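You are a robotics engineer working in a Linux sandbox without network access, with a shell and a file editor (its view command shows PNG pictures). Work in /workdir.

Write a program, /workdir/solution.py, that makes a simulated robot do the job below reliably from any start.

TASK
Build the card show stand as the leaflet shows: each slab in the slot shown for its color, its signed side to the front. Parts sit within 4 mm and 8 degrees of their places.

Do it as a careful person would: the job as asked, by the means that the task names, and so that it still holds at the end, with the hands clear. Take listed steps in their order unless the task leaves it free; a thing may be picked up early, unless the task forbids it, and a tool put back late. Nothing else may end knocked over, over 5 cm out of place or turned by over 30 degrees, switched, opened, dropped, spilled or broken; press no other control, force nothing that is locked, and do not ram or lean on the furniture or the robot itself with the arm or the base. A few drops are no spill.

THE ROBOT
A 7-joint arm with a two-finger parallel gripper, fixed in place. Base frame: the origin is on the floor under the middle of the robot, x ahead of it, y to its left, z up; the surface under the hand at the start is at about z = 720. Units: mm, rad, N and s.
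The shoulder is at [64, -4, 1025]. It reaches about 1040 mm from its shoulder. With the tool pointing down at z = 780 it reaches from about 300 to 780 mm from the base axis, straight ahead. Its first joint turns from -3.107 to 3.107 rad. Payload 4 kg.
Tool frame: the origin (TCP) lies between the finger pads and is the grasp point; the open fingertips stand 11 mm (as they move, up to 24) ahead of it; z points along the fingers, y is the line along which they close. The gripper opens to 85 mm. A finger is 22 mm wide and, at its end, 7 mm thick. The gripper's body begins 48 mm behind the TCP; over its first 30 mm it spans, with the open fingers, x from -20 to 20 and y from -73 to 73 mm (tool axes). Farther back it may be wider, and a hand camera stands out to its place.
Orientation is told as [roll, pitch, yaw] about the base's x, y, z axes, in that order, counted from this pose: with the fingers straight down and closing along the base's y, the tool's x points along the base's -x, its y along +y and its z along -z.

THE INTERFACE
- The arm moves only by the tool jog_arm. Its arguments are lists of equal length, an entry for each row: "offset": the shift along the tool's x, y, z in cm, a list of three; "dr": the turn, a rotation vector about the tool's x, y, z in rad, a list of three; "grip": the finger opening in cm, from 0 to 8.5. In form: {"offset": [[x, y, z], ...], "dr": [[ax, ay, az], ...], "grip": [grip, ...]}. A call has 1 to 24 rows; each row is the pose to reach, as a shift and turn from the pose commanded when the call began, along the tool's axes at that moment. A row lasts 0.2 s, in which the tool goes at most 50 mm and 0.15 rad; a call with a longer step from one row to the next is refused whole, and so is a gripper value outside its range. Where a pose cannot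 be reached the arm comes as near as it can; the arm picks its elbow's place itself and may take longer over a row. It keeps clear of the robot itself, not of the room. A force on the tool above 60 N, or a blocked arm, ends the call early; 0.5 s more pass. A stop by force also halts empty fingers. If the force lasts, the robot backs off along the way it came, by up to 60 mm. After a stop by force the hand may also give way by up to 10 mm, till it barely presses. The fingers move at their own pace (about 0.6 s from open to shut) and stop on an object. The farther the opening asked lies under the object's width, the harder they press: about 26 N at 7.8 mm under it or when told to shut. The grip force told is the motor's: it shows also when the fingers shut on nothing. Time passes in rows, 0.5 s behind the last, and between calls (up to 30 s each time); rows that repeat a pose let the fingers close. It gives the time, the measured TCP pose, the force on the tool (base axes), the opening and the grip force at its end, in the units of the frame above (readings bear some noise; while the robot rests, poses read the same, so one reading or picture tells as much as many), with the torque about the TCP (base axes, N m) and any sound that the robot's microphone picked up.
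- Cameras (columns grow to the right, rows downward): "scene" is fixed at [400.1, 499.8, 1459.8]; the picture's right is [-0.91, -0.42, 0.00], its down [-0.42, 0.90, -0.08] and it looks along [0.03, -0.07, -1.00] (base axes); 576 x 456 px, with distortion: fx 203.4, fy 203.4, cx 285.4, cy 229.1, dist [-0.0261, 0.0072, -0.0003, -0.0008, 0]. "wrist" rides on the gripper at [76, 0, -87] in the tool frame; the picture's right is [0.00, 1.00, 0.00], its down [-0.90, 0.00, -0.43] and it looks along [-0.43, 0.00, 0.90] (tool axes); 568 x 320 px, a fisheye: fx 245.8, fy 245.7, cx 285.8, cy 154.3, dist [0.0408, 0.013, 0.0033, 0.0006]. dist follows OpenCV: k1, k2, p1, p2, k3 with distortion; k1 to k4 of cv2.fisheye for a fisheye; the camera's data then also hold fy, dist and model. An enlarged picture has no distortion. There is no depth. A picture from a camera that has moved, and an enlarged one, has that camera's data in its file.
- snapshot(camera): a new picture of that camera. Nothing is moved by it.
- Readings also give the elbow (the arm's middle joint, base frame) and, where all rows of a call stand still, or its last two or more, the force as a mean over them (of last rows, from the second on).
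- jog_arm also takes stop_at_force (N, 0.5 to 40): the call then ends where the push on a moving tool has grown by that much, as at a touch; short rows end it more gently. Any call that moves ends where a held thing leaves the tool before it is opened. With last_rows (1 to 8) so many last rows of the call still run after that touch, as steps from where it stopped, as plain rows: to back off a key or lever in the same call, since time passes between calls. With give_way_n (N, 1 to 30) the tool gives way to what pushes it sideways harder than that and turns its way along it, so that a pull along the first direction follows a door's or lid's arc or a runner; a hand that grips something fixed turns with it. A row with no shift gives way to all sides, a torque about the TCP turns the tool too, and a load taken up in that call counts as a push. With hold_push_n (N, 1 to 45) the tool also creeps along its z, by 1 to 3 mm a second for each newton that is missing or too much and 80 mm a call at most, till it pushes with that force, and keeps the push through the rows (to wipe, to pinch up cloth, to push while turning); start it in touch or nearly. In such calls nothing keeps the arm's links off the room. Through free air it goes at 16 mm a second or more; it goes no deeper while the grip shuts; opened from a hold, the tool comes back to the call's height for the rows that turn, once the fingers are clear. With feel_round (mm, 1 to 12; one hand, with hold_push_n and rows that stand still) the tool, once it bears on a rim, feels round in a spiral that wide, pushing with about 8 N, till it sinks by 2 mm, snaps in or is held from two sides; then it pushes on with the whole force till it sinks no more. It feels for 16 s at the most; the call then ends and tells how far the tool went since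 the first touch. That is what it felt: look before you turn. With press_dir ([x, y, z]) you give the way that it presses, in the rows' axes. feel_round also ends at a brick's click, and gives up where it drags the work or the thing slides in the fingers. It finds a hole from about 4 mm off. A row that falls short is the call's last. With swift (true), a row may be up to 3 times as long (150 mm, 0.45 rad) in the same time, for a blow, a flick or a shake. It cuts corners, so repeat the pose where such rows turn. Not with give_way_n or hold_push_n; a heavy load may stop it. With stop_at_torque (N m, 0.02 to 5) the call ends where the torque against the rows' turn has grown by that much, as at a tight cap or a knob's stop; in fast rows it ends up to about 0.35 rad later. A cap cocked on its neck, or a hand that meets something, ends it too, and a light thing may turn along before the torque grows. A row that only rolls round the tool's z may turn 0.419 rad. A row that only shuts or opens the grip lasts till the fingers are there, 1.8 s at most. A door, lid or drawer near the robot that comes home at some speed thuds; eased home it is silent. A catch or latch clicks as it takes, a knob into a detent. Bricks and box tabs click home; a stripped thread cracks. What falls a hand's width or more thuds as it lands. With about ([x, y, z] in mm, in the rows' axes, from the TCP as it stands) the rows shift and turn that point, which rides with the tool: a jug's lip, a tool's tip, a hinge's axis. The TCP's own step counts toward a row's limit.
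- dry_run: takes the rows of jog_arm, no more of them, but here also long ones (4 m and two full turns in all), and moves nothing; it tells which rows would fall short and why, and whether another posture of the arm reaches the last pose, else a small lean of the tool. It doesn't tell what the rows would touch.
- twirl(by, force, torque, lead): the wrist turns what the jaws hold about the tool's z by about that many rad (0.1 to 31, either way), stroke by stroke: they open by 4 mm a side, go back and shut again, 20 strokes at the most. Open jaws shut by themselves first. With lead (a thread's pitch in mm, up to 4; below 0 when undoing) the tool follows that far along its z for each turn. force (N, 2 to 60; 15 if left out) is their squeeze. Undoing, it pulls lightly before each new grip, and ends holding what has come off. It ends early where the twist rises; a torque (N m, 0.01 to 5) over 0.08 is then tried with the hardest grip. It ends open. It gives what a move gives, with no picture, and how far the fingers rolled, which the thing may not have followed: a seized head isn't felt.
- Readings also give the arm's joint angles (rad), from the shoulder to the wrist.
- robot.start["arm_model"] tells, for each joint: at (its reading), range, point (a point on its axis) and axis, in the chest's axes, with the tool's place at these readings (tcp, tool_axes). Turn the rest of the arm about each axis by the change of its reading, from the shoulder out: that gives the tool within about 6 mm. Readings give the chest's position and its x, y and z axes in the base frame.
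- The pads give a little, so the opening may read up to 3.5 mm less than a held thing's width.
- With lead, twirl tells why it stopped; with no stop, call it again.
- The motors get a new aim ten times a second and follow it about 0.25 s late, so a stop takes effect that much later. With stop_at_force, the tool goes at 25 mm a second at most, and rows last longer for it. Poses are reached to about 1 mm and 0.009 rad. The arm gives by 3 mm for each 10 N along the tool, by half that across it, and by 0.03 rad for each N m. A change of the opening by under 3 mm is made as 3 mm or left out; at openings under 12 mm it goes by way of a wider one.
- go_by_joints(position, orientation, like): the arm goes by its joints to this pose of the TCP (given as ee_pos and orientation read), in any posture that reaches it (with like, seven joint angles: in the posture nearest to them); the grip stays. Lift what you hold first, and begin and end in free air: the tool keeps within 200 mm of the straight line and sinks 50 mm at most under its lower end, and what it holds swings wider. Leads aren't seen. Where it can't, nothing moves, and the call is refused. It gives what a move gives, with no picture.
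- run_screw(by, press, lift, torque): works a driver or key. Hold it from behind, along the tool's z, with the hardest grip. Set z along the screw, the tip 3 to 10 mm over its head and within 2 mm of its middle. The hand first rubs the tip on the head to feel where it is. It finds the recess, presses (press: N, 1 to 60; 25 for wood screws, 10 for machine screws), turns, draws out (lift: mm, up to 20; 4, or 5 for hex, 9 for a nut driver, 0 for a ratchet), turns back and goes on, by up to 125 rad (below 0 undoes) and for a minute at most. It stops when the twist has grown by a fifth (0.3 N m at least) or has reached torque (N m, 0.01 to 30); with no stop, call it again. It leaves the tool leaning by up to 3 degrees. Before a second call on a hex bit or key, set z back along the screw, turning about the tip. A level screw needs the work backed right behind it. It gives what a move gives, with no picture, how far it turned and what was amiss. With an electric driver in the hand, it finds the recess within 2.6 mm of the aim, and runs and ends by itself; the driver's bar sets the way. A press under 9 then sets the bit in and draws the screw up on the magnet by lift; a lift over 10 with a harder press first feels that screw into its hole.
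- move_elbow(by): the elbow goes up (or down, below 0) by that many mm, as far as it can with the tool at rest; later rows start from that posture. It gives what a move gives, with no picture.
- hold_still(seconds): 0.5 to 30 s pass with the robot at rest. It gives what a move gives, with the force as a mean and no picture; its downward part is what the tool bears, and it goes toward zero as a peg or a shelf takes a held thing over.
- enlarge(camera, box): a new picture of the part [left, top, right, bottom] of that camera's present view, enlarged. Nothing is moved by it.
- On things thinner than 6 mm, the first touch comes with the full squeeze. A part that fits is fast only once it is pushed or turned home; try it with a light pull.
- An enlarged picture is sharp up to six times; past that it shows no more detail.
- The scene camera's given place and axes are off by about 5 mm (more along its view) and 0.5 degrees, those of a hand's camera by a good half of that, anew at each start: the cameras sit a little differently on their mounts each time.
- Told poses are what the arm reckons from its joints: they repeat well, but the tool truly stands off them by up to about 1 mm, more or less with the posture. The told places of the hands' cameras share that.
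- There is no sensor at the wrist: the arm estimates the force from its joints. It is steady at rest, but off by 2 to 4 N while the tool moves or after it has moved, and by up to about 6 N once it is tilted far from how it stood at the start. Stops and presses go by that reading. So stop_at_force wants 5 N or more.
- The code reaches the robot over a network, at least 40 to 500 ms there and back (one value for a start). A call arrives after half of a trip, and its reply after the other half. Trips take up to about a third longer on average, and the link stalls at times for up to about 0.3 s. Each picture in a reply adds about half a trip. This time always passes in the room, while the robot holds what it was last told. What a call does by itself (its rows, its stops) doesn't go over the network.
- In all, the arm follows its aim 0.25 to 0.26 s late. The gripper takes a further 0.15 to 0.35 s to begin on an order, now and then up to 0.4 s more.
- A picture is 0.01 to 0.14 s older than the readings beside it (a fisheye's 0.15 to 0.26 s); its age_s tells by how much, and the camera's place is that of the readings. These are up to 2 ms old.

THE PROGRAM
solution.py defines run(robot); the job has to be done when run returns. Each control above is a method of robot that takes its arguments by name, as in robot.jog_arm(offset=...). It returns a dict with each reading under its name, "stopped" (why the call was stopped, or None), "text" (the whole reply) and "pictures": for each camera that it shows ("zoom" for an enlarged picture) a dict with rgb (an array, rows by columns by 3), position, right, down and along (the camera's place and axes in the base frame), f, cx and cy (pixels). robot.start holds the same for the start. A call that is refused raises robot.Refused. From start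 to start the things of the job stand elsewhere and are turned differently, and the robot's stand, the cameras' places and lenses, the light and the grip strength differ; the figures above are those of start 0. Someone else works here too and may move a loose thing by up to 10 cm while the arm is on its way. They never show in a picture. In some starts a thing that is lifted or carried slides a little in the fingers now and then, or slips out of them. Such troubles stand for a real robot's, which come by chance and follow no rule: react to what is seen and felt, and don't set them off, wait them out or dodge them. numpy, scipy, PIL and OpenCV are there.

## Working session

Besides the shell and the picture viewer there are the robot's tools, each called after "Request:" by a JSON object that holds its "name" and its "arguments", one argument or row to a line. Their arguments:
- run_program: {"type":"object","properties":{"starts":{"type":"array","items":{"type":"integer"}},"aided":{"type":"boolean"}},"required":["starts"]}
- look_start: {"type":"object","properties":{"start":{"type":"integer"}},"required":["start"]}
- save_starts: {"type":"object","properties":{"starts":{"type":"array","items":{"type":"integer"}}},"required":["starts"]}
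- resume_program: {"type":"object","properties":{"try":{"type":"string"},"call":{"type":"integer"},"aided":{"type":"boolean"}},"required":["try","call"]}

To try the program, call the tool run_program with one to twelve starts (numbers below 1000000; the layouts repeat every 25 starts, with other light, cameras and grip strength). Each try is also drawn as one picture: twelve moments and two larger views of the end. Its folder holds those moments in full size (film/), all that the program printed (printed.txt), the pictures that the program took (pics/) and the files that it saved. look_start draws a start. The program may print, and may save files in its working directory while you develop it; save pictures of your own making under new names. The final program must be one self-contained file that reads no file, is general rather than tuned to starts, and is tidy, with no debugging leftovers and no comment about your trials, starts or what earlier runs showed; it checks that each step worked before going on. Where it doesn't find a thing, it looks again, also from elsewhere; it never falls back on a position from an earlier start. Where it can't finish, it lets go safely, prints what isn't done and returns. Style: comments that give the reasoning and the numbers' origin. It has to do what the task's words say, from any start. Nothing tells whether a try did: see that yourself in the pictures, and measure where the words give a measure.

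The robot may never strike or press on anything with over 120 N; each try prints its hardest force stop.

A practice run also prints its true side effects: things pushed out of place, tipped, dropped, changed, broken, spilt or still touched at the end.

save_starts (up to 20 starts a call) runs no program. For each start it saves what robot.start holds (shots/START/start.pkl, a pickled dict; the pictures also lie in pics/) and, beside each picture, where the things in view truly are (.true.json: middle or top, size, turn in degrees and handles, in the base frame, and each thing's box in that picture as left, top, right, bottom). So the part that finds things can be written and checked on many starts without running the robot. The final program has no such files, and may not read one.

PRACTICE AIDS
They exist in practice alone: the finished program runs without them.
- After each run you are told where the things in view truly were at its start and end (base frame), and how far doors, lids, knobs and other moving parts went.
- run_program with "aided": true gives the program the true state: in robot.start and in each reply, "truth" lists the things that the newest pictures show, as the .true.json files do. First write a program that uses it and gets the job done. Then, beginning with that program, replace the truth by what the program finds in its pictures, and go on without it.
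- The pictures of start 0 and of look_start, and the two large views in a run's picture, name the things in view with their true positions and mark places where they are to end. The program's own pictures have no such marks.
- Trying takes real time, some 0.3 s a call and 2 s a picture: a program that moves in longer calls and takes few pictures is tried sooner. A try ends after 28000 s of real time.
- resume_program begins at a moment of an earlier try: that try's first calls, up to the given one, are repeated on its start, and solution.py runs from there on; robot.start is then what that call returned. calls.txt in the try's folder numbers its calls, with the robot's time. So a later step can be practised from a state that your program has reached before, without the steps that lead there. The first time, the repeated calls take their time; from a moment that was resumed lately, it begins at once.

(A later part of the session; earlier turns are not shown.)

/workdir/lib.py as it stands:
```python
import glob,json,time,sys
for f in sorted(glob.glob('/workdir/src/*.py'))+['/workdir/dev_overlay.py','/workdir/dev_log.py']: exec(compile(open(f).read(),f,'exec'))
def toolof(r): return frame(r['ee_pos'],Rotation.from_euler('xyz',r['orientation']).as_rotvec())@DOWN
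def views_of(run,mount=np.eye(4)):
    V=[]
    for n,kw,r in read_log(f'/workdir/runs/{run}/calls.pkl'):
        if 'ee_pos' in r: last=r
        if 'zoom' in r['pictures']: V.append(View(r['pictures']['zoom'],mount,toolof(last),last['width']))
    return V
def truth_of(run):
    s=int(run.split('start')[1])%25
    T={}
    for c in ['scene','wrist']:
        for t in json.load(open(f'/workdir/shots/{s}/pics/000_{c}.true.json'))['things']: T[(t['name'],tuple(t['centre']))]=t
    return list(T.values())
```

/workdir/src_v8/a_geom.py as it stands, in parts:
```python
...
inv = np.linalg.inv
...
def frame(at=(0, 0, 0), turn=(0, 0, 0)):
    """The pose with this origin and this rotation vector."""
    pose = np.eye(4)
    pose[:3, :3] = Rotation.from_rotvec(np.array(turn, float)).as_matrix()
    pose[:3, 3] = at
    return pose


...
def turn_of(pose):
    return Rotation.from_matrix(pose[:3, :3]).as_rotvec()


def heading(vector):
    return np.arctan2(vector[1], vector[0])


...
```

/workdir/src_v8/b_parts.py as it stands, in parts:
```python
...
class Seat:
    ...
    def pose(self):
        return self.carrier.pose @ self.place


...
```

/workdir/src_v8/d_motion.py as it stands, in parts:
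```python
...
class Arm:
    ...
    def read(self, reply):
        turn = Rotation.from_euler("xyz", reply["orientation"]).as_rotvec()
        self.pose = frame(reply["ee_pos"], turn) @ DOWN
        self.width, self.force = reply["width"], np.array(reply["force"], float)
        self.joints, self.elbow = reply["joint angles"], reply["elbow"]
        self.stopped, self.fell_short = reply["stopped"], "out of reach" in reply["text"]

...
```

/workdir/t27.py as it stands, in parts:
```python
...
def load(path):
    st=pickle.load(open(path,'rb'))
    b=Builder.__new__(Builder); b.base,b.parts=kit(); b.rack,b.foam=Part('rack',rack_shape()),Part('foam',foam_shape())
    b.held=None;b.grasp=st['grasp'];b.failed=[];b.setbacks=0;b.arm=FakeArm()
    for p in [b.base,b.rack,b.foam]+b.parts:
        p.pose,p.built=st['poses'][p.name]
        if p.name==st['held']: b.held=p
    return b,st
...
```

View /workdir/runs/036_start203/film.png

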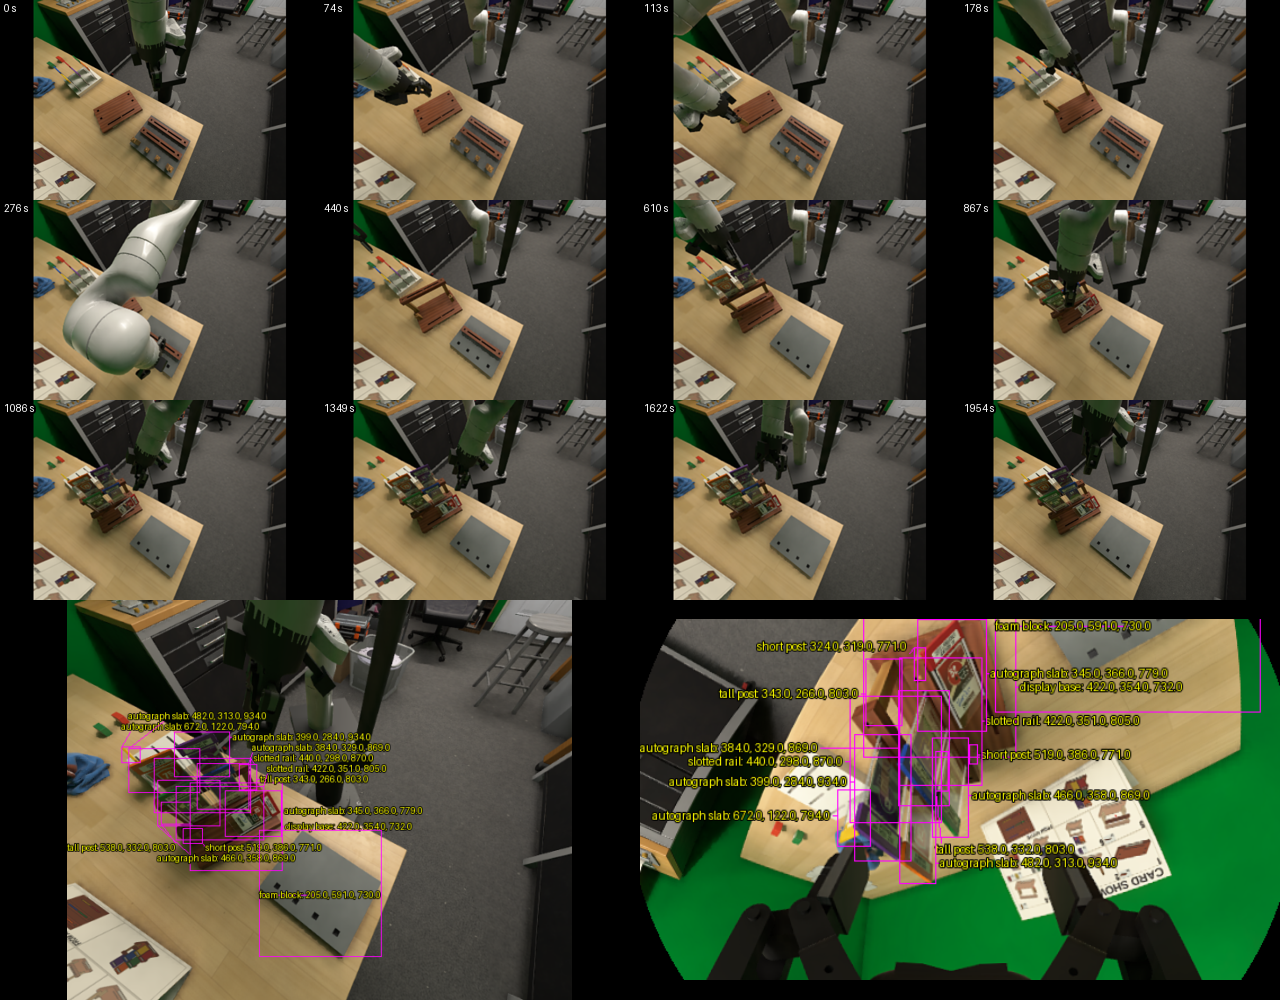

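```bash
cd /workdir; cat t27.py | head -40; grep -n "rail" runs/036_start209/trace.txt | cut -c1-200; cat > t58.py <<'E'
exec(open('/workdir/t27.py').read().split("if __name__")[0])
b,st=load(sys.argv[1])
np.set_printoptions(precision=2,suppress=True)
print('base',b.base.pose[:3,3],np.degrees(heading(b.base.pose[:3,0])),turn_of(frame(turn=-Z*heading(b.base.pose[:3,0]))@b.base.pose))
for p in b.parts:
    if p.pose is None: continue
    l=inv(b.base.pose)@p.pose; s=inv(b.base.pose)@p.seat.pose()
    print(p.name,p.built,'pose',l[:3,3],(l[:3,2]*1000).round(),'seat',s[:3,3],(s[:3,2]*1000).round())
E
python3 t58.py runs/036_start209/state_442_inspect.pkl;python3 t58.py runs/036_start209/state_470_inspect.pkl; cat t35.py
```

```text
exec(open('/workdir/lib.py').read())
class FakeArm: pass
def load(path):
    st=pickle.load(open(path,'rb'))
    b=Builder.__new__(Builder); b.base,b.parts=kit(); b.rack,b.foam=Part('rack',rack_shape()),Part('foam',foam_shape())
    b.held=None;b.grasp=st['grasp'];b.failed=[];b.setbacks=0;b.arm=FakeArm()
    for p in [b.base,b.rack,b.foam]+b.parts:
        p.pose,p.built=st['poses'][p.name]
        if p.name==st['held']: b.held=p
    return b,st
if __name__=='__main__':
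  for path in sys.argv[1:]:
    b,st=load(path); print(path)
    for part in b.parts:
        if part.built: continue
        t=time.process_time()
        try: g=plan_grip(part,b.seat_lists(part),b.room(part),[])
        except Trouble as e: print(part.name,e); part.pose=part.seat.pose(); part.built=True; continue
        t1=time.process_time(); b.held,b.grasp=part,g.grasp
        pl=b.best_placing(); t2=time.process_time()
        print('%-18s open %.0f tip %s z %s | %s roll %.2f/%.2f q %s cpu %.1f %.1f'%(part.name,g.opening,np.round(put(g.grasp,fingertip(width_of(part.shape,g.grasp)))),g.grasp[:3,2],pl.seat is part.seat,pl.roll,pl.last_roll,np.array(posture(pl.pose(0)@g.grasp)),t1-t,t2-t1))
        b.held=None; part.pose=part.seat.pose(); part.built=True
3:   44 #39 check_parts lost: rack, foam, left tall post, right tall post, top rail, left short post, right short post, middle rail, orange slab, purple slab, green slab, blue slab, red slab, yellow s
23:  173 #106 see_loose top rail [0.5 0.6 0.2] [ 0  0 -2] rwa:0.99 cpu 0
24:  180 #112 see_loose top rail [-0.7 -0.5  0.2] [ 0  0 -1] rwa:0.93 cpu 0
25:  192 #122 pick top rail w 29.9 at [0. 0. 3.] tool z [-0.  0. -1.] q [551.83   0.85  -2.26   0.  ]  cpu 3
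30:  211 #135 see_built top rail [-0.3 -0.1 -0.1] [ 2 -1  1] rwa:0.94 cpu 0
48:  307 #204   plan middle rail open 50 [ 0.  0. 65.] [array([-0.03,  0.03, 28.  ])] down 1.00 cpu 10
49:  324 #209 see_loose middle rail [-0.   0.1  0.2] [ 0  0 -2] rwa:1.00 cpu 0
50:  330 #213 see_loose middle rail [-0.2  0.2 -0.4] [0 0 0] rwa:0.99 cpu 0
51:  342 #223 pick middle rail w 29.9 at [0. 0. 4.] tool z [-0.  0. -1.] q [604.94   0.99  -2.18   0.  ]  cpu 10
56:  359 #235 see_built middle rail [-0.1  0.3 -0.1] [16  0  2] rwa:0.91 cpu 0
base [438.46 333.01 744.25] -60.71316266582761 [ 0. -0.  0.]
left tall post True pose [-103.29   57.66    0.13] [   3.    1. 1000.] seat [-103.   58.    0.] [   0.    0. 1000.]
right tall post True pose [102.94  58.4    0.02] [   0.   -1. 1000.] seat [103.  58.   0.] [   0.    0. 1000.]
top rail True pose [ -0.32  57.84 114.94] [  -1.   -2. 1000.] seat [ -0.  58. 115.] [   0.    0. 1000.]
left short post True pose [-102.67   -0.04    0.27] [   2.   -1. 1000.] seat [-103.    0.    0.] [   0.    0. 1000.]
right short post True pose [102.49   0.17  -0.13] [   2.    2. 1000.] seat [103.   0.   0.] [   0.    0. 1000.]
middle rail True pose [-0.04  0.38 49.86] [  -0.  -16. 1000.] seat [ 0.  0. 50.] [   0.    0. 1000.]
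orange slab True pose [-44.36  59.15 122.04] [  -3.  -11. 1000.] seat [-44.32  57.8  121.91] [  -1.   -2. 1000.]
purple slab True pose [ 43.34  56.33 121.74] [  -4.   14. 1000.] seat [ 43.68  57.86 121.97] [  -1.   -2. 1000.]
green slab True pose [-43.54   0.14  56.77] [  -3.    4. 1000.] seat [-44.04   0.26  56.85] [  -0.  -16. 1000.]
blue slab True pose [43.86  0.25 56.81] [ -4. -78. 997.] seat [43.96  0.27 56.87] [  -0.  -16. 1000.]
red slab True pose [-44.19 -57.83 -14.93] [  -6.    4. 1000.] seat [-44. -58. -15.] [   0.    0. 1000.]
yellow slab True pose [ 43.59 -57.63 -14.93] [   3.    6. 1000.] seat [ 44. -58. -15.] [   0.    0. 1000.]
base [438.46 333.01 744.25] -60.71316266582762 [ 0. -0.  0.]
left tall post True pose [-103.29   57.66    0.13] [   3.    1. 1000.] seat [-103.   58.    0.] [   0.    0. 1000.]
right tall post True pose [102.94  58.4    0.02] [   0.   -1. 1000.] seat [103.  58.   0.] [   0.    0. 1000.]
top rail True pose [ -0.32  57.84 114.94] [  -1.   -2. 1000.] seat [ -0.  58. 115.] [   0.    0. 1000.]
left short post True pose [-102.67   -0.04    0.27] [   2.   -1. 1000.] seat [-103.    0.    0.] [   0.    0. 1000.]
right short post True pose [102.49   0.17  -0.13] [   2.    2. 1000.] seat [103.   0.   0.] [   0.    0. 1000.]
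middle rail True pose [-0.04  0.38 49.86] [  -0.  -16. 1000.] seat [ 0.  0. 50.] [   0.    0. 1000.]
orange slab True pose [-44.48  57.17 121.99] [  -0.    4. 1000.] seat [-44.32  57.8  121.91] [  -1.   -2. 1000.]
purple slab True pose [ 42.97  57.79 121.97] [   1.    5. 1000.] seat [ 43.68  57.86 121.97] [  -1.   -2. 1000.]
green slab True pose [-43.72   0.36  57.13] [  0. -79. 997.] seat [-44.04   0.26  56.85] [  -0.  -16. 1000.]
blue slab True pose [43.57  0.44 57.31] [  1. -80. 997.] seat [43.96  0.27 56.87] [  -0.  -16. 1000.]
red slab True pose [-44.59 -57.85 -14.82] [   0.    3. 1000.] seat [-44. -58. -15.] [   0.    0. 1000.]
yellow slab True pose [ 44.02 -57.69 -14.9 ] [  -0.    4. 1000.] seat [ 44. -58. -15.] [   0.    0. 1000.]
exec(open('/workdir/lib.py').read())
L=read_log(sys.argv[1]+'/calls.pkl')
prev={}
for k in range(int(sys.argv[2]),int(sys.argv[3])):
    name,kw,rep=L[k]
    T=rep.get('truth')
    if not T: continue
    T=T['things'] if isinstance(T,dict) else T
    print(k,name,rep.get('ee_pos'),'|',' ; '.join('%s %s %s'%(t['name'][:9],np.round(t['centre']).astype(int),np.round(t['size']).astype(int)) for t in T if any(w in t['name'] for w in sys.argv[4:])))
```

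```bash
cd /workdir; sed -n 1,217p src/b_parts.py
```

```text
# ----------------------------------------------------------------------------
# The kit. Sizes were measured with the hand camera. In every part x runs along
# the stand, y from its front to its back and z up.
# ----------------------------------------------------------------------------
TABLE = 720.0
BASE_TOP, FOAM_TOP, RACK_TOP = TABLE + 24, TABLE + 20, TABLE + 28
POST_X, SLOT_X, ROW = 103.0, 44.0, 58.0       # holes and slots from the middle; row pitch
TALL, SHORT = 115.0, 50.0                     # posts, from shoulder to shoulder
FOOT, TENON, CHAMFER = 15.0, 18.0, 1.2        # their lower and upper tenons
RAIL_HIGH, SLOT_DEEP, SLAB_HIGH, CAP = 22.0, 15.0, 136.0, 28.0
SLOT, RACK_SLOT, RACK_DEEP = (81.5, 7.5), (84.0, 8.0), 22.0
RACK_SLOTS = list(itertools.product((-52, 52), (-65, 0, 65)))
FOAM_HOLES = [(x, -66) for x in (-90, -30, 30, 90)]

# Hues in degrees, with the table's wood balanced to TABLE_RGB, and how far they stray.
TABLE_RGB = np.array([200.0, 172.0, 120.0])
HUES = {"red": (354, 13), "orange": (24, 11), "yellow": (50, 11), "green": (135, 35),
        "blue": (220, 20), "purple": (272, 25), "walnut": (13, 13), "oak": (37, 14)}


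class Shape:
    """A kind of part: the room that it takes and the edges that a camera can see."""

    def __init__(self, kind, colour, stands=0.0, depth=0.0, tip=0.0):
        """stands: its z in the kit. depth: of its joint. tip: the z that enters first."""
        self.kind, self.colour = kind, colour
        self.stands, self.depth, self.tip = stands, depth, Z * tip
        self.boxes, self.opaque, self.holes, self.samples = [], [], [], []

    def edge(self, a, b, first, second, gap, radius=0.0, rim=False, faint=0):
        """Samples along an edge; first and second are the normals of its faces.

        faint is 1 for an edge that does not always show, 2 for one of clear plastic.
        """
        count = max(4, int(norm(b - a) / gap))
        margin = min(0.2, 2.5 / norm(b - a))
        number = len(self.samples)
        for share in np.linspace(margin, 1 - margin, count):
            self.samples.append([*(a + (b - a) * share), *unit(b - a), *first, *second,
                                 radius, rim, faint, number])

    def block(self, x, y, z, gap, radius=0.0, skip=(), faint=0):
        """Adds a box. Edges of the faces in skip, as (axis, sign), adjoin another box."""
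        pose, half = box(x, y, z)
        self.boxes.append((pose, half))
        if not faint:
            self.opaque.append((pose, half - 0.3 * radius - 0.15))
        axes = np.eye(3)
        for along in range(3):
            i, j = [k for k in range(3) if k != along]
            for si, sj in itertools.product((-1, 1), repeat=2):
                if (i, si) not in skip and (j, sj) not in skip:
                    middle = pose[:3, 3] + si * half[i] * axes[i] + sj * half[j] * axes[j]
                    reach = half[along] * axes[along]
                    self.edge(middle - reach, middle + reach, si * axes[i], sj * axes[j],
                              gap, radius, faint=faint)
        return self

    def hole(self, x, y, z, size, face=Z, faint=0):
        """Adds a hole, whose rim shows as a step into the dark."""
        middle = np.array([x, y, z], float)
        self.holes.append((frame(middle), (size[0] / 2, size[1] / 2, RACK_DEEP)))
        for out, along, far, long in ((X, Y, *size), (Y, X, *size[::-1])):
            for sign in (-1, 1):
                side = middle + sign * out * far / 2
                self.edge(side - along * long / 2, side + along * long / 2, face, -sign * out,
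                          5.0, rim=True, faint=faint)
        return self

    def done(self):
        table = np.array(self.samples, float)
        self.point, self.tangent, self.first, self.second = np.split(table[:, :12], 4, axis=1)
        self.radius, self.rim, self.faint = table[:, 12], table[:, 13] > 0, table[:, 14] > 0
        self.clear, self.edge_number = table[:, 14] > 1, table[:, 15].astype(int)
        self.solid, self.body = Solid(self.boxes), Solid(self.opaque)
        dots = self.solid.dots()
        self.low, self.high = dots.min(0), dots.max(0)
        self.middle = (self.low + self.high) / 2
        # The first box is the coloured bulk of the part.
        self.core, self.half = self.boxes[0][0][:3, 3], self.boxes[0][1]
        return self


def base_shape():
    """Origin: the middle of its top."""
    shape = Shape("base", "walnut", BASE_TOP).block(125, 85, (-24, 0), 9, skip=[(2, -1)])
    for side in (-1, 1):
        shape.hole(side * SLOT_X, -ROW, 0, SLOT)
        for y in (0, ROW):
            shape.hole(side * POST_X, y, 0, (12.7, 12.7))
    return shape.done()


def rack_shape():
    """The white block in which the slabs come. Origin: the middle of its top."""
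    shape = Shape("tray", "pale", RACK_TOP).block(105, 95, (-28, 0), 9, skip=[(2, -1)])
    for x, y in RACK_SLOTS:
        shape.hole(x, y, 0, RACK_SLOT, faint=1)
    return shape.done()


def foam_shape():
    """The grey block that bears the posts and rails. Origin: the middle of its top."""
    shape = Shape("tray", "pale", FOAM_TOP).block(128, 95, (-20, 0), 9, skip=[(2, -1)])
    for x, y in FOAM_HOLES:
        shape.hole(x, y, 0, (14, 14), faint=1)
    return shape.done()


def post_shape(length):
    """Origin: the middle of its lower shoulder. A tenon's outline ends at its chamfer."""
    shape = Shape("post", "oak", FOAM_TOP, FOOT, -FOOT).block(10, 10, (0, length), 3, radius=1.0)
    shape.block(4, 4, (length, length + TENON - CHAMFER), 2.5, skip=[(2, -1)])
    return shape.block(6, 6, (CHAMFER - FOOT, 0), 2.5, skip=[(2, 1)]).done()


def rail_shape():
    """Origin: the middle of its underside. The end holes go right through."""
    shape = Shape("rail", "walnut", FOAM_TOP, TENON).block(119, 15, (0, RAIL_HIGH), 6)
    for side in (-1, 1):
        shape.hole(side * SLOT_X, 0, RAIL_HIGH, SLOT)
        shape.hole(side * POST_X, 0, RAIL_HIGH, (8.8, 8.8))
        shape.hole(side * POST_X, 0, 0, (8.8, 8.8), face=-Z)
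    return shape.done()


def slab_shape(colour):
    """Origin: the middle of its foot. A coloured cap, the card, its clear case; signed side -y."""
    shape = Shape("slab", colour, RACK_TOP - RACK_DEEP, SLOT_DEEP)
    shape.block(40, 3.2, (SLAB_HIGH - CAP, SLAB_HIGH), 3, radius=0.8)
    shape.block(31.75, 0.2, (16.5, 105.5), 6, skip=[(2, 1)], faint=1)
    return shape.block(40, 3, (0, SLAB_HIGH - CAP), 8, skip=[(2, 1)], faint=2).done()


def assembly(members, slabs):
    """One shape out of the base and what is built on it, each with its pose in the whole.

    slabs: the solid of those that stand in it. The rim of a filled slot does not show.
    """
    shape = Shape("base", "walnut", BASE_TOP)
    for member, pose in members:
        shape.boxes += [(pose @ p, half) for p, half in member.boxes]
        shape.opaque += [(pose @ p, half) for p, half in member.opaque]
        table = np.array(member.samples, float)
        table[:, :12] = (table[:, :12].reshape(-1, 4, 3) @ pose[:3, :3].T).reshape(-1, 12)
        table[:, :3] += pose[:3, 3]
        table[:, 15] += len(shape.samples)
        shape.samples += table.tolist()
    table = np.array(shape.samples)
    shape.samples = table[(table[:, 13] == 0) | (slabs.distance(table[:, :3]) > 2.5)]
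    return shape.done()


def upright(pose):
    return bool(pose[2, 2] > 0.98)


def spins(count):
    """So many even turns about a part's own z."""
    return [frame(turn=Z * 2 * np.pi * k / count) for k in range(count)]


def symmetries(shape):
    """The turns that leave a part looking the same."""
    return spins({"post": 4, "rail": 2}.get(shape.kind, 1))


class Seat:
    """A place for a part: its pose in the axes of what carries it, and the turns that also do.

    depth is that of its joint, or 0 on a plain top.
    """

    def __init__(self, carrier, place, turns, depth=0.0, cost=0.0):
        self.carrier, self.place, self.turns, self.depth, self.cost = carrier, place, turns, depth, cost

    def pose(self):
        return self.carrier.pose @ self.place


class Part:
    """One thing of the kit, and where it belongs on its carrier."""

    def __init__(self, name, shape, carrier=None, place=(0, 0, 0), needs=()):
        self.name, self.shape, self.needs = name, shape, [carrier, *needs]
        self.seat = Seat(carrier, frame(place), symmetries(shape), shape.depth)
        self.pose = None          # where it was last seen
        self.built = shape.kind == "base"
        self.side_known = True
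        self.attempts = 0

    def solid(self):
        return self.shape.solid.at(self.pose)

    def offset(self, pose=None):
        """The part's pose in the axes of its place in the stand."""
        return inv(self.seat.pose()) @ (self.pose if pose is None else pose)


def kit():
    """The base, and the other parts in the order of the leaflet's steps."""
    base, rail = Part("base", base_shape()), rail_shape()
    parts, rows = [], []
    for size, row, length, y in (("tall", "top", TALL, ROW), ("short", "middle", SHORT, 0)):
        post = post_shape(length)
        parts += [Part(f"{side} {size} post", post, base, (x, y, 0))
                  for side, x in (("left", -POST_X), ("right", POST_X))]
        parts.append(Part(f"{row} rail", rail, base, (0, y, length), parts[-2:]))
        rows.append((parts[-1], 0, RAIL_HIGH))
    # The leaflet's colour key, from the back row to the front row, left to right.
    key = (("orange", "purple"), ("green", "blue"), ("red", "yellow"))
    for colours, (carrier, y, top) in zip(key, rows + [(base, -ROW, 0)]):
        parts += [Part(f"{colour} slab", slab_shape(colour), carrier, (x, y, top - SLOT_DEEP))
                  for colour, x in zip(colours, (-SLOT_X, SLOT_X))]
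    return base, parts
```

```bash
cd /workdir; sed -n 140,360p src/e_plan.py; grep -h "see_built.*rail" runs/03[0-6]*/trace.txt | awk '{print $0}' | sed 's/.*\] \[//; s/\].*//' | awk '{print $1}' | sort -n | uniq -c | tr '\n' ';'
```

```text
        target = self.seat.pose()
        pose = shifted(target, Z * (self.seat.depth - depth))
        about = put(pose, self.shape.tip + Z * max(depth, 0) / 2)
        return turned(pose, target[:3, 0] * self.roll, about) @ self.spin

    def parting(self, grasp):
        """The tool's pose from which it goes straight up after letting go.

        A slab left leaning by over 2.5 degrees would fall against the side of its slot. So
        the parted fingers slide up to its last 7 mm and guide its top over the slot.
        """
        if not self.guided:
            return self.pose(self.depth) @ grasp
        target = self.seat.pose()
        tool, top = target @ self.spin @ grasp, put(target, Z * (SLAB_HIGH - 7))
        tool = shifted(tool, Z * (top - put(tool, fingertip(STRADDLE)))[2])
        # It rests on the finger toward which it leans, 2.75 mm off their middle.
        tool = shifted(tool, target[:3, 1] * np.clip(45 * self.roll, -1.8, 1.8))
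        return turned(tool, target[:3, 0] * self.last_roll, top)


def placings(part, seats, grasp, room):
    """The options for putting a part that is held like this in a seat, for `cheapest`."""
    shape, tip = part.shape, put(inv(grasp), part.shape.tip)

    def work_out(placing, inside, hover):
        opened = hand(placing.opening)
        loaded = hand(width_of(shape, grasp)) + shape.solid.at(inv(grasp))
        # On a plain top the fingertips come nearer to it than to anything else.
        inside = shifted(inside, Z * LEAST_GAP * (not placing.depth))
        cost = squeeze(room, (line(inside, hover), opened))
        if cost == np.inf:
            return cost, None
        best = (np.inf, 0.0)
        for placing.last_roll in (0, 0.09, -0.09, 0.17) if placing.guided else [0]:
            parting = placing.parting(grasp) if placing.guided else inside
            more = abs(placing.last_roll) + strain(parting)
            if more < best[0]:
                more += squeeze(room, (line(inside, parting), opened),
                                (column(parting, fingertip(placing.opening), 110), opened))
                best = min(best, (more, placing.last_roll))
        placing.last_roll = best[1]
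        # A neighbour right under the camera hides the slot.
        hidden = room.hides(put(hover, CAMERA_AT), put(hover, tip[None]) + Z * 5)[0]
        return max(cost, best[0], squeeze(room, (column(hover, tip, 160), loaded))) + 0.4 * hidden, placing

    for seat in seats:
        rolls = [0]
        if seat is part.seat:
            # Only a hold by its faces leaves room for a slab's neighbour and can guide it.
            rolls = {"post": [0], "rail": [0, 0.04, -0.04, 0.14, 0.17, 0.2],
                     "slab": [0, 0.04, -0.04, 0.06, 0.08, -0.08, 0.11] * by_faces(shape, grasp)}[shape.kind]
        for spin in seat.turns:
            for roll in rolls if (seat.pose() @ spin @ grasp)[2, 2] < -0.4 else []:
                placing = Placing(shape, seat, spin, roll, grasp)
                inside, hover = placing.pose(placing.depth) @ grasp, placing.pose(-HOVER) @ grasp
                rough = seat.cost + 3 * abs(roll) + strain(inside, hover)
                if rough < np.inf:
                    yield rough, functools.partial(work_out, placing, inside, hover)


def plain_seats(shape, lyings, tops, room):
    """Free places on these tops where a part can lie so that it is easy to take again."""
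    seats = []
    for lying, yaw in itertools.product(lyings, np.arange(12) * np.pi / 6):
        options = []
        for top, x, y in itertools.product(tops, (-70, 0, 70), (-50, 0, 50)):
            place = frame((x, y, 0), Z * yaw) @ lying @ frame(-shape.middle)
            dots = put(place, shape.solid.dots())
            if np.any(np.abs([x, y]) + 0.35 * np.ptp(dots[:, :2], axis=0) > top.shape.half[:2]):
                continue
            seat = Seat(top, shifted(place, -Z * dots[:, 2].min()), symmetries(shape))
            pose = seat.pose()
            # A post or slab that lies is next taken at a slant from its top end, a rail from above.
            if shape.kind == "rail":
                tool = min((tool_at(put(pose, shape.middle) + Z * 25, heading(pose[:3, 1]) + a)
                            for a in (-np.pi / 2, np.pi / 2)), key=strain)
            else:
                at = put(pose, Z * (shape.high[2] - 30)) + Z * 20
                tool = tool_at(at, heading(pose[:3, 2]), 0.8) @ frame(-Z * 12)
            seat.cost = strain(tool) + norm([x, y]) / 300

            def work_out(seat=seat, pose=pose, tool=tool):
                free = shape.solid.at(shifted(pose, Z * 12)).gap(room) > 11
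                return squeeze(room, (column(tool, Z * 12, 100), hand(FULL_OPEN))) if free else np.inf, seat
            options.append((seat.cost, work_out))
        seats.append(cheapest(options)[1])
    return [seat for seat in seats if seat]


def sideways(pose):
    """Level directions: those along a part's own axes, and twelve more."""
    own = [sign * unit(axis * (X + Y)) for axis in pose[:3, :3].T if abs(axis[2]) < 0.7 for sign in (1, -1)]
    return own + [spin[:3, 0] for spin in spins(12)]


def way_out(part, room):
    """The shifts that free a part, and the least gap as it rises from there.

    A part in a hole comes out along its own axis; one under a rail has to come out sideways.
    The shifts are None for a part that is hemmed in.
    """
    pose, solid = part.pose, part.shape.solid
    lifts = [[way * LIFT_OUT] for way in [pose[:3, 2]] * upright(pose) + [Z]]
    slides = [[Z * rise, (side + Z * slope) * far] for far, rise, slope, side
              in itertools.product((20, 45, 80, 120), (4, 0.5), (1, 0), sideways(pose))]
    touching = min(tightest(line(pose, pose), solid, room), 0) - 1.5
    for shifts in lifts + slides:
        stops = [shifted(pose, by) for by in np.cumsum([0 * Z] + shifts, axis=0)]
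        if all(tightest(line(a, b), solid, room, 1) > touching for a, b in zip(stops, stops[1:])):
            gap = tightest(line(stops[-1], shifted(stops[-1], Z * 280)), solid, room)
            if gap > -1.5:
                return shifts, gap
    return None, 0.0


Grip = collections.namedtuple("Grip", "grasp opening approach shifts")


def plan_grip(part, seat_lists, room, failed):
    """The grip that serves best both where the part is and where it goes; None if none does.

    seat_lists yields lists of seats, the most useful first. Tool poses near those in
    `failed` cost more, so that a new attempt differs from the last.
    """
    shape, pose = part.shape, part.pose
    shifts, gap = way_out(part, room)
    grasps = list(standing_grasps(shape)) if upright(pose) else []

    def pick_up(grasp):
        tool, width, tip = pose @ grasp, width_of(shape, grasp), put(inv(grasp), shape.tip)
        # The fingertips come nearer to what the part lies on than to anything else.
        raised, freed = shifted(tool, Z * LEAST_GAP), shifted(tool, sum(shifts))
        for (more, play), (extra, approach) in itertools.product(
                ((0, 20), (0.3, 8)), ((0, Z * LOOK_RISE), (0.3, -tool[:3, 2] * 90))):
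            opening = min(width + play, FULL_OPEN)
            opened, inward = hand(opening), straight(raised, fingertip(opening), approach)
            cost = squeeze(room, (inward, opened), (column(inward(1), fingertip(opening), 65), opened))
            if cost < np.inf and tightest(inward, opened, part.solid(), 1) > 0.5:
                rising = column(freed, tip, 130)
                cost += squeeze(room, (line(raised, freed), hand(width)), (rising, hand(width)))
                if tightest(rising, shape.solid.at(inv(grasp)), room) < min(gap - 1, LEAST_GAP):
                    break
                return cost + more + extra, Grip(grasp, opening, approach, shifts)
        return np.inf, None

    def work_out(grasp, options):
        key = grasp.tobytes()
        if key not in picks:
            picks[key] = pick_up(grasp)
        cost, grip = picks[key]
        if cost < np.inf:
            cost += cheapest(options)[0] - min(option[0] for option in options)
        return cost, grip

    def choices(grasps, seats):
        for cost, grasp in grasps:
            tool = pose @ grasp
            cost += strain(tool, shifted(tool, sum(shifts)))
            options = list(placings(part, seats, grasp, room)) if cost < np.inf else []
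            if options:
                cost += 0.7 * sum(stride(tool, other, 15, 0.3) < 1 for other in failed)
                yield cost + min(option[0] for option in options), functools.partial(work_out, grasp, options)

    picks = {}
    for seats in seat_lists if shifts else []:
        for some in (grasps, fallen_grasps(shape, pose)):
            grip = cheapest(choices(some, seats))[1]
            if grip:
                return grip
    return None


def plan_push(part, room, failed):
    """How the shut fingers can push a part that can't be gripped nearer and into the open.

    Returns the tool's poses behind the part and at the end of the push, or None.
    """
    shape, pose, solid, shut = part.shape, part.pose, part.solid(), hand(0)
    middle, half = put(pose, shape.middle), shape.high - shape.middle
    lengthwise = 0.6 * np.diag(half)[half > 16]
    aims = put(pose, shape.middle + np.vstack([0 * half, lengthwise, -lengthwise]))
    # Between the things that stand on the table there is surely table.
    table = cv2.convexHull(np.vstack([room.dots(), solid.dots()])[:, :2].astype(np.float32))

    def work_out(first, last):
        # The fingertips come nearer to what the part lies on than to anything else.
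        start, end = shifted(first, Z * LEAST_GAP), shifted(last, Z * LEAST_GAP)
        down = column(start, fingertip(0), 150)
        cost = squeeze(room, (line(end, start), shut), (down, shut))
        return cost if cost == np.inf or tightest(down, shut, solid, 2) > 1 else np.inf, (first, last)

    def touches(shift):
        behind, along = middle - shift * 1000, unit(shift)
        for spot in behind + (aims - behind) * solid.depth(behind, aims)[:, None]:
            # A push beside the part's middle turns it more than it shifts it.
            cost = norm(np.cross(spot - middle, along)) / 60
            spot = np.r_[spot[:2], max(spot[2] - 8, solid.dots()[:, 2].min() + 1.5)] - along * 18
            yaws = heading(along) + np.arange(8) * np.pi / 4
            for yaw, tilt in itertools.product(yaws, np.arange(-3, 4) / 3):
                first = tool_at(spot, yaw, tilt) @ frame(X * PAD_HALF * np.sign(tilt) - fingertip(0))
                last = shifted(first, shift + along * 8)
                again = sum(stride(first, other, 15, 0.6) < 1 for other in failed)
                yield (cost + again + 0.5 * abs(tilt) + strain(first, last),
                       functools.partial(work_out, first, last))

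    options = []
    for side, far in itertools.product(sideways(pose), (40, 90)):
        shift = side * far
        if cv2.pointPolygonTest(table, tuple((middle + shift)[:2]), True) > 20:
            slide = line(shifted(pose, Z * 3), shifted(pose, shift + Z * 3))
            jam = -min(tightest(slide, shape.solid, room), 0)
            above = solid.dots()[::10] + shift + Z * np.array([45, 90, 135])[:, None, None]
            cramped = 45 - min(room.distance(above.reshape(-1, 3)).min(), 45)
            remote = max(norm((middle + shift)[:2]) - 650, 0)
            options.append((jam / 3 + cramped / 20 + remote / 40 + far / 300,
                            lambda shift=shift: cheapest(touches(shift))))
    return cheapest(options)[1]
      1 -10;      1 -8;      4 -6;      3 -5;      1 -4;      8 -3;      3 -2;      5 -1;      9 0;      6 1;      8 2;      3 3;     10 4;      2 5;      2 7;      1 9;      1 12;      1 13;      1 16;      2 19;
```

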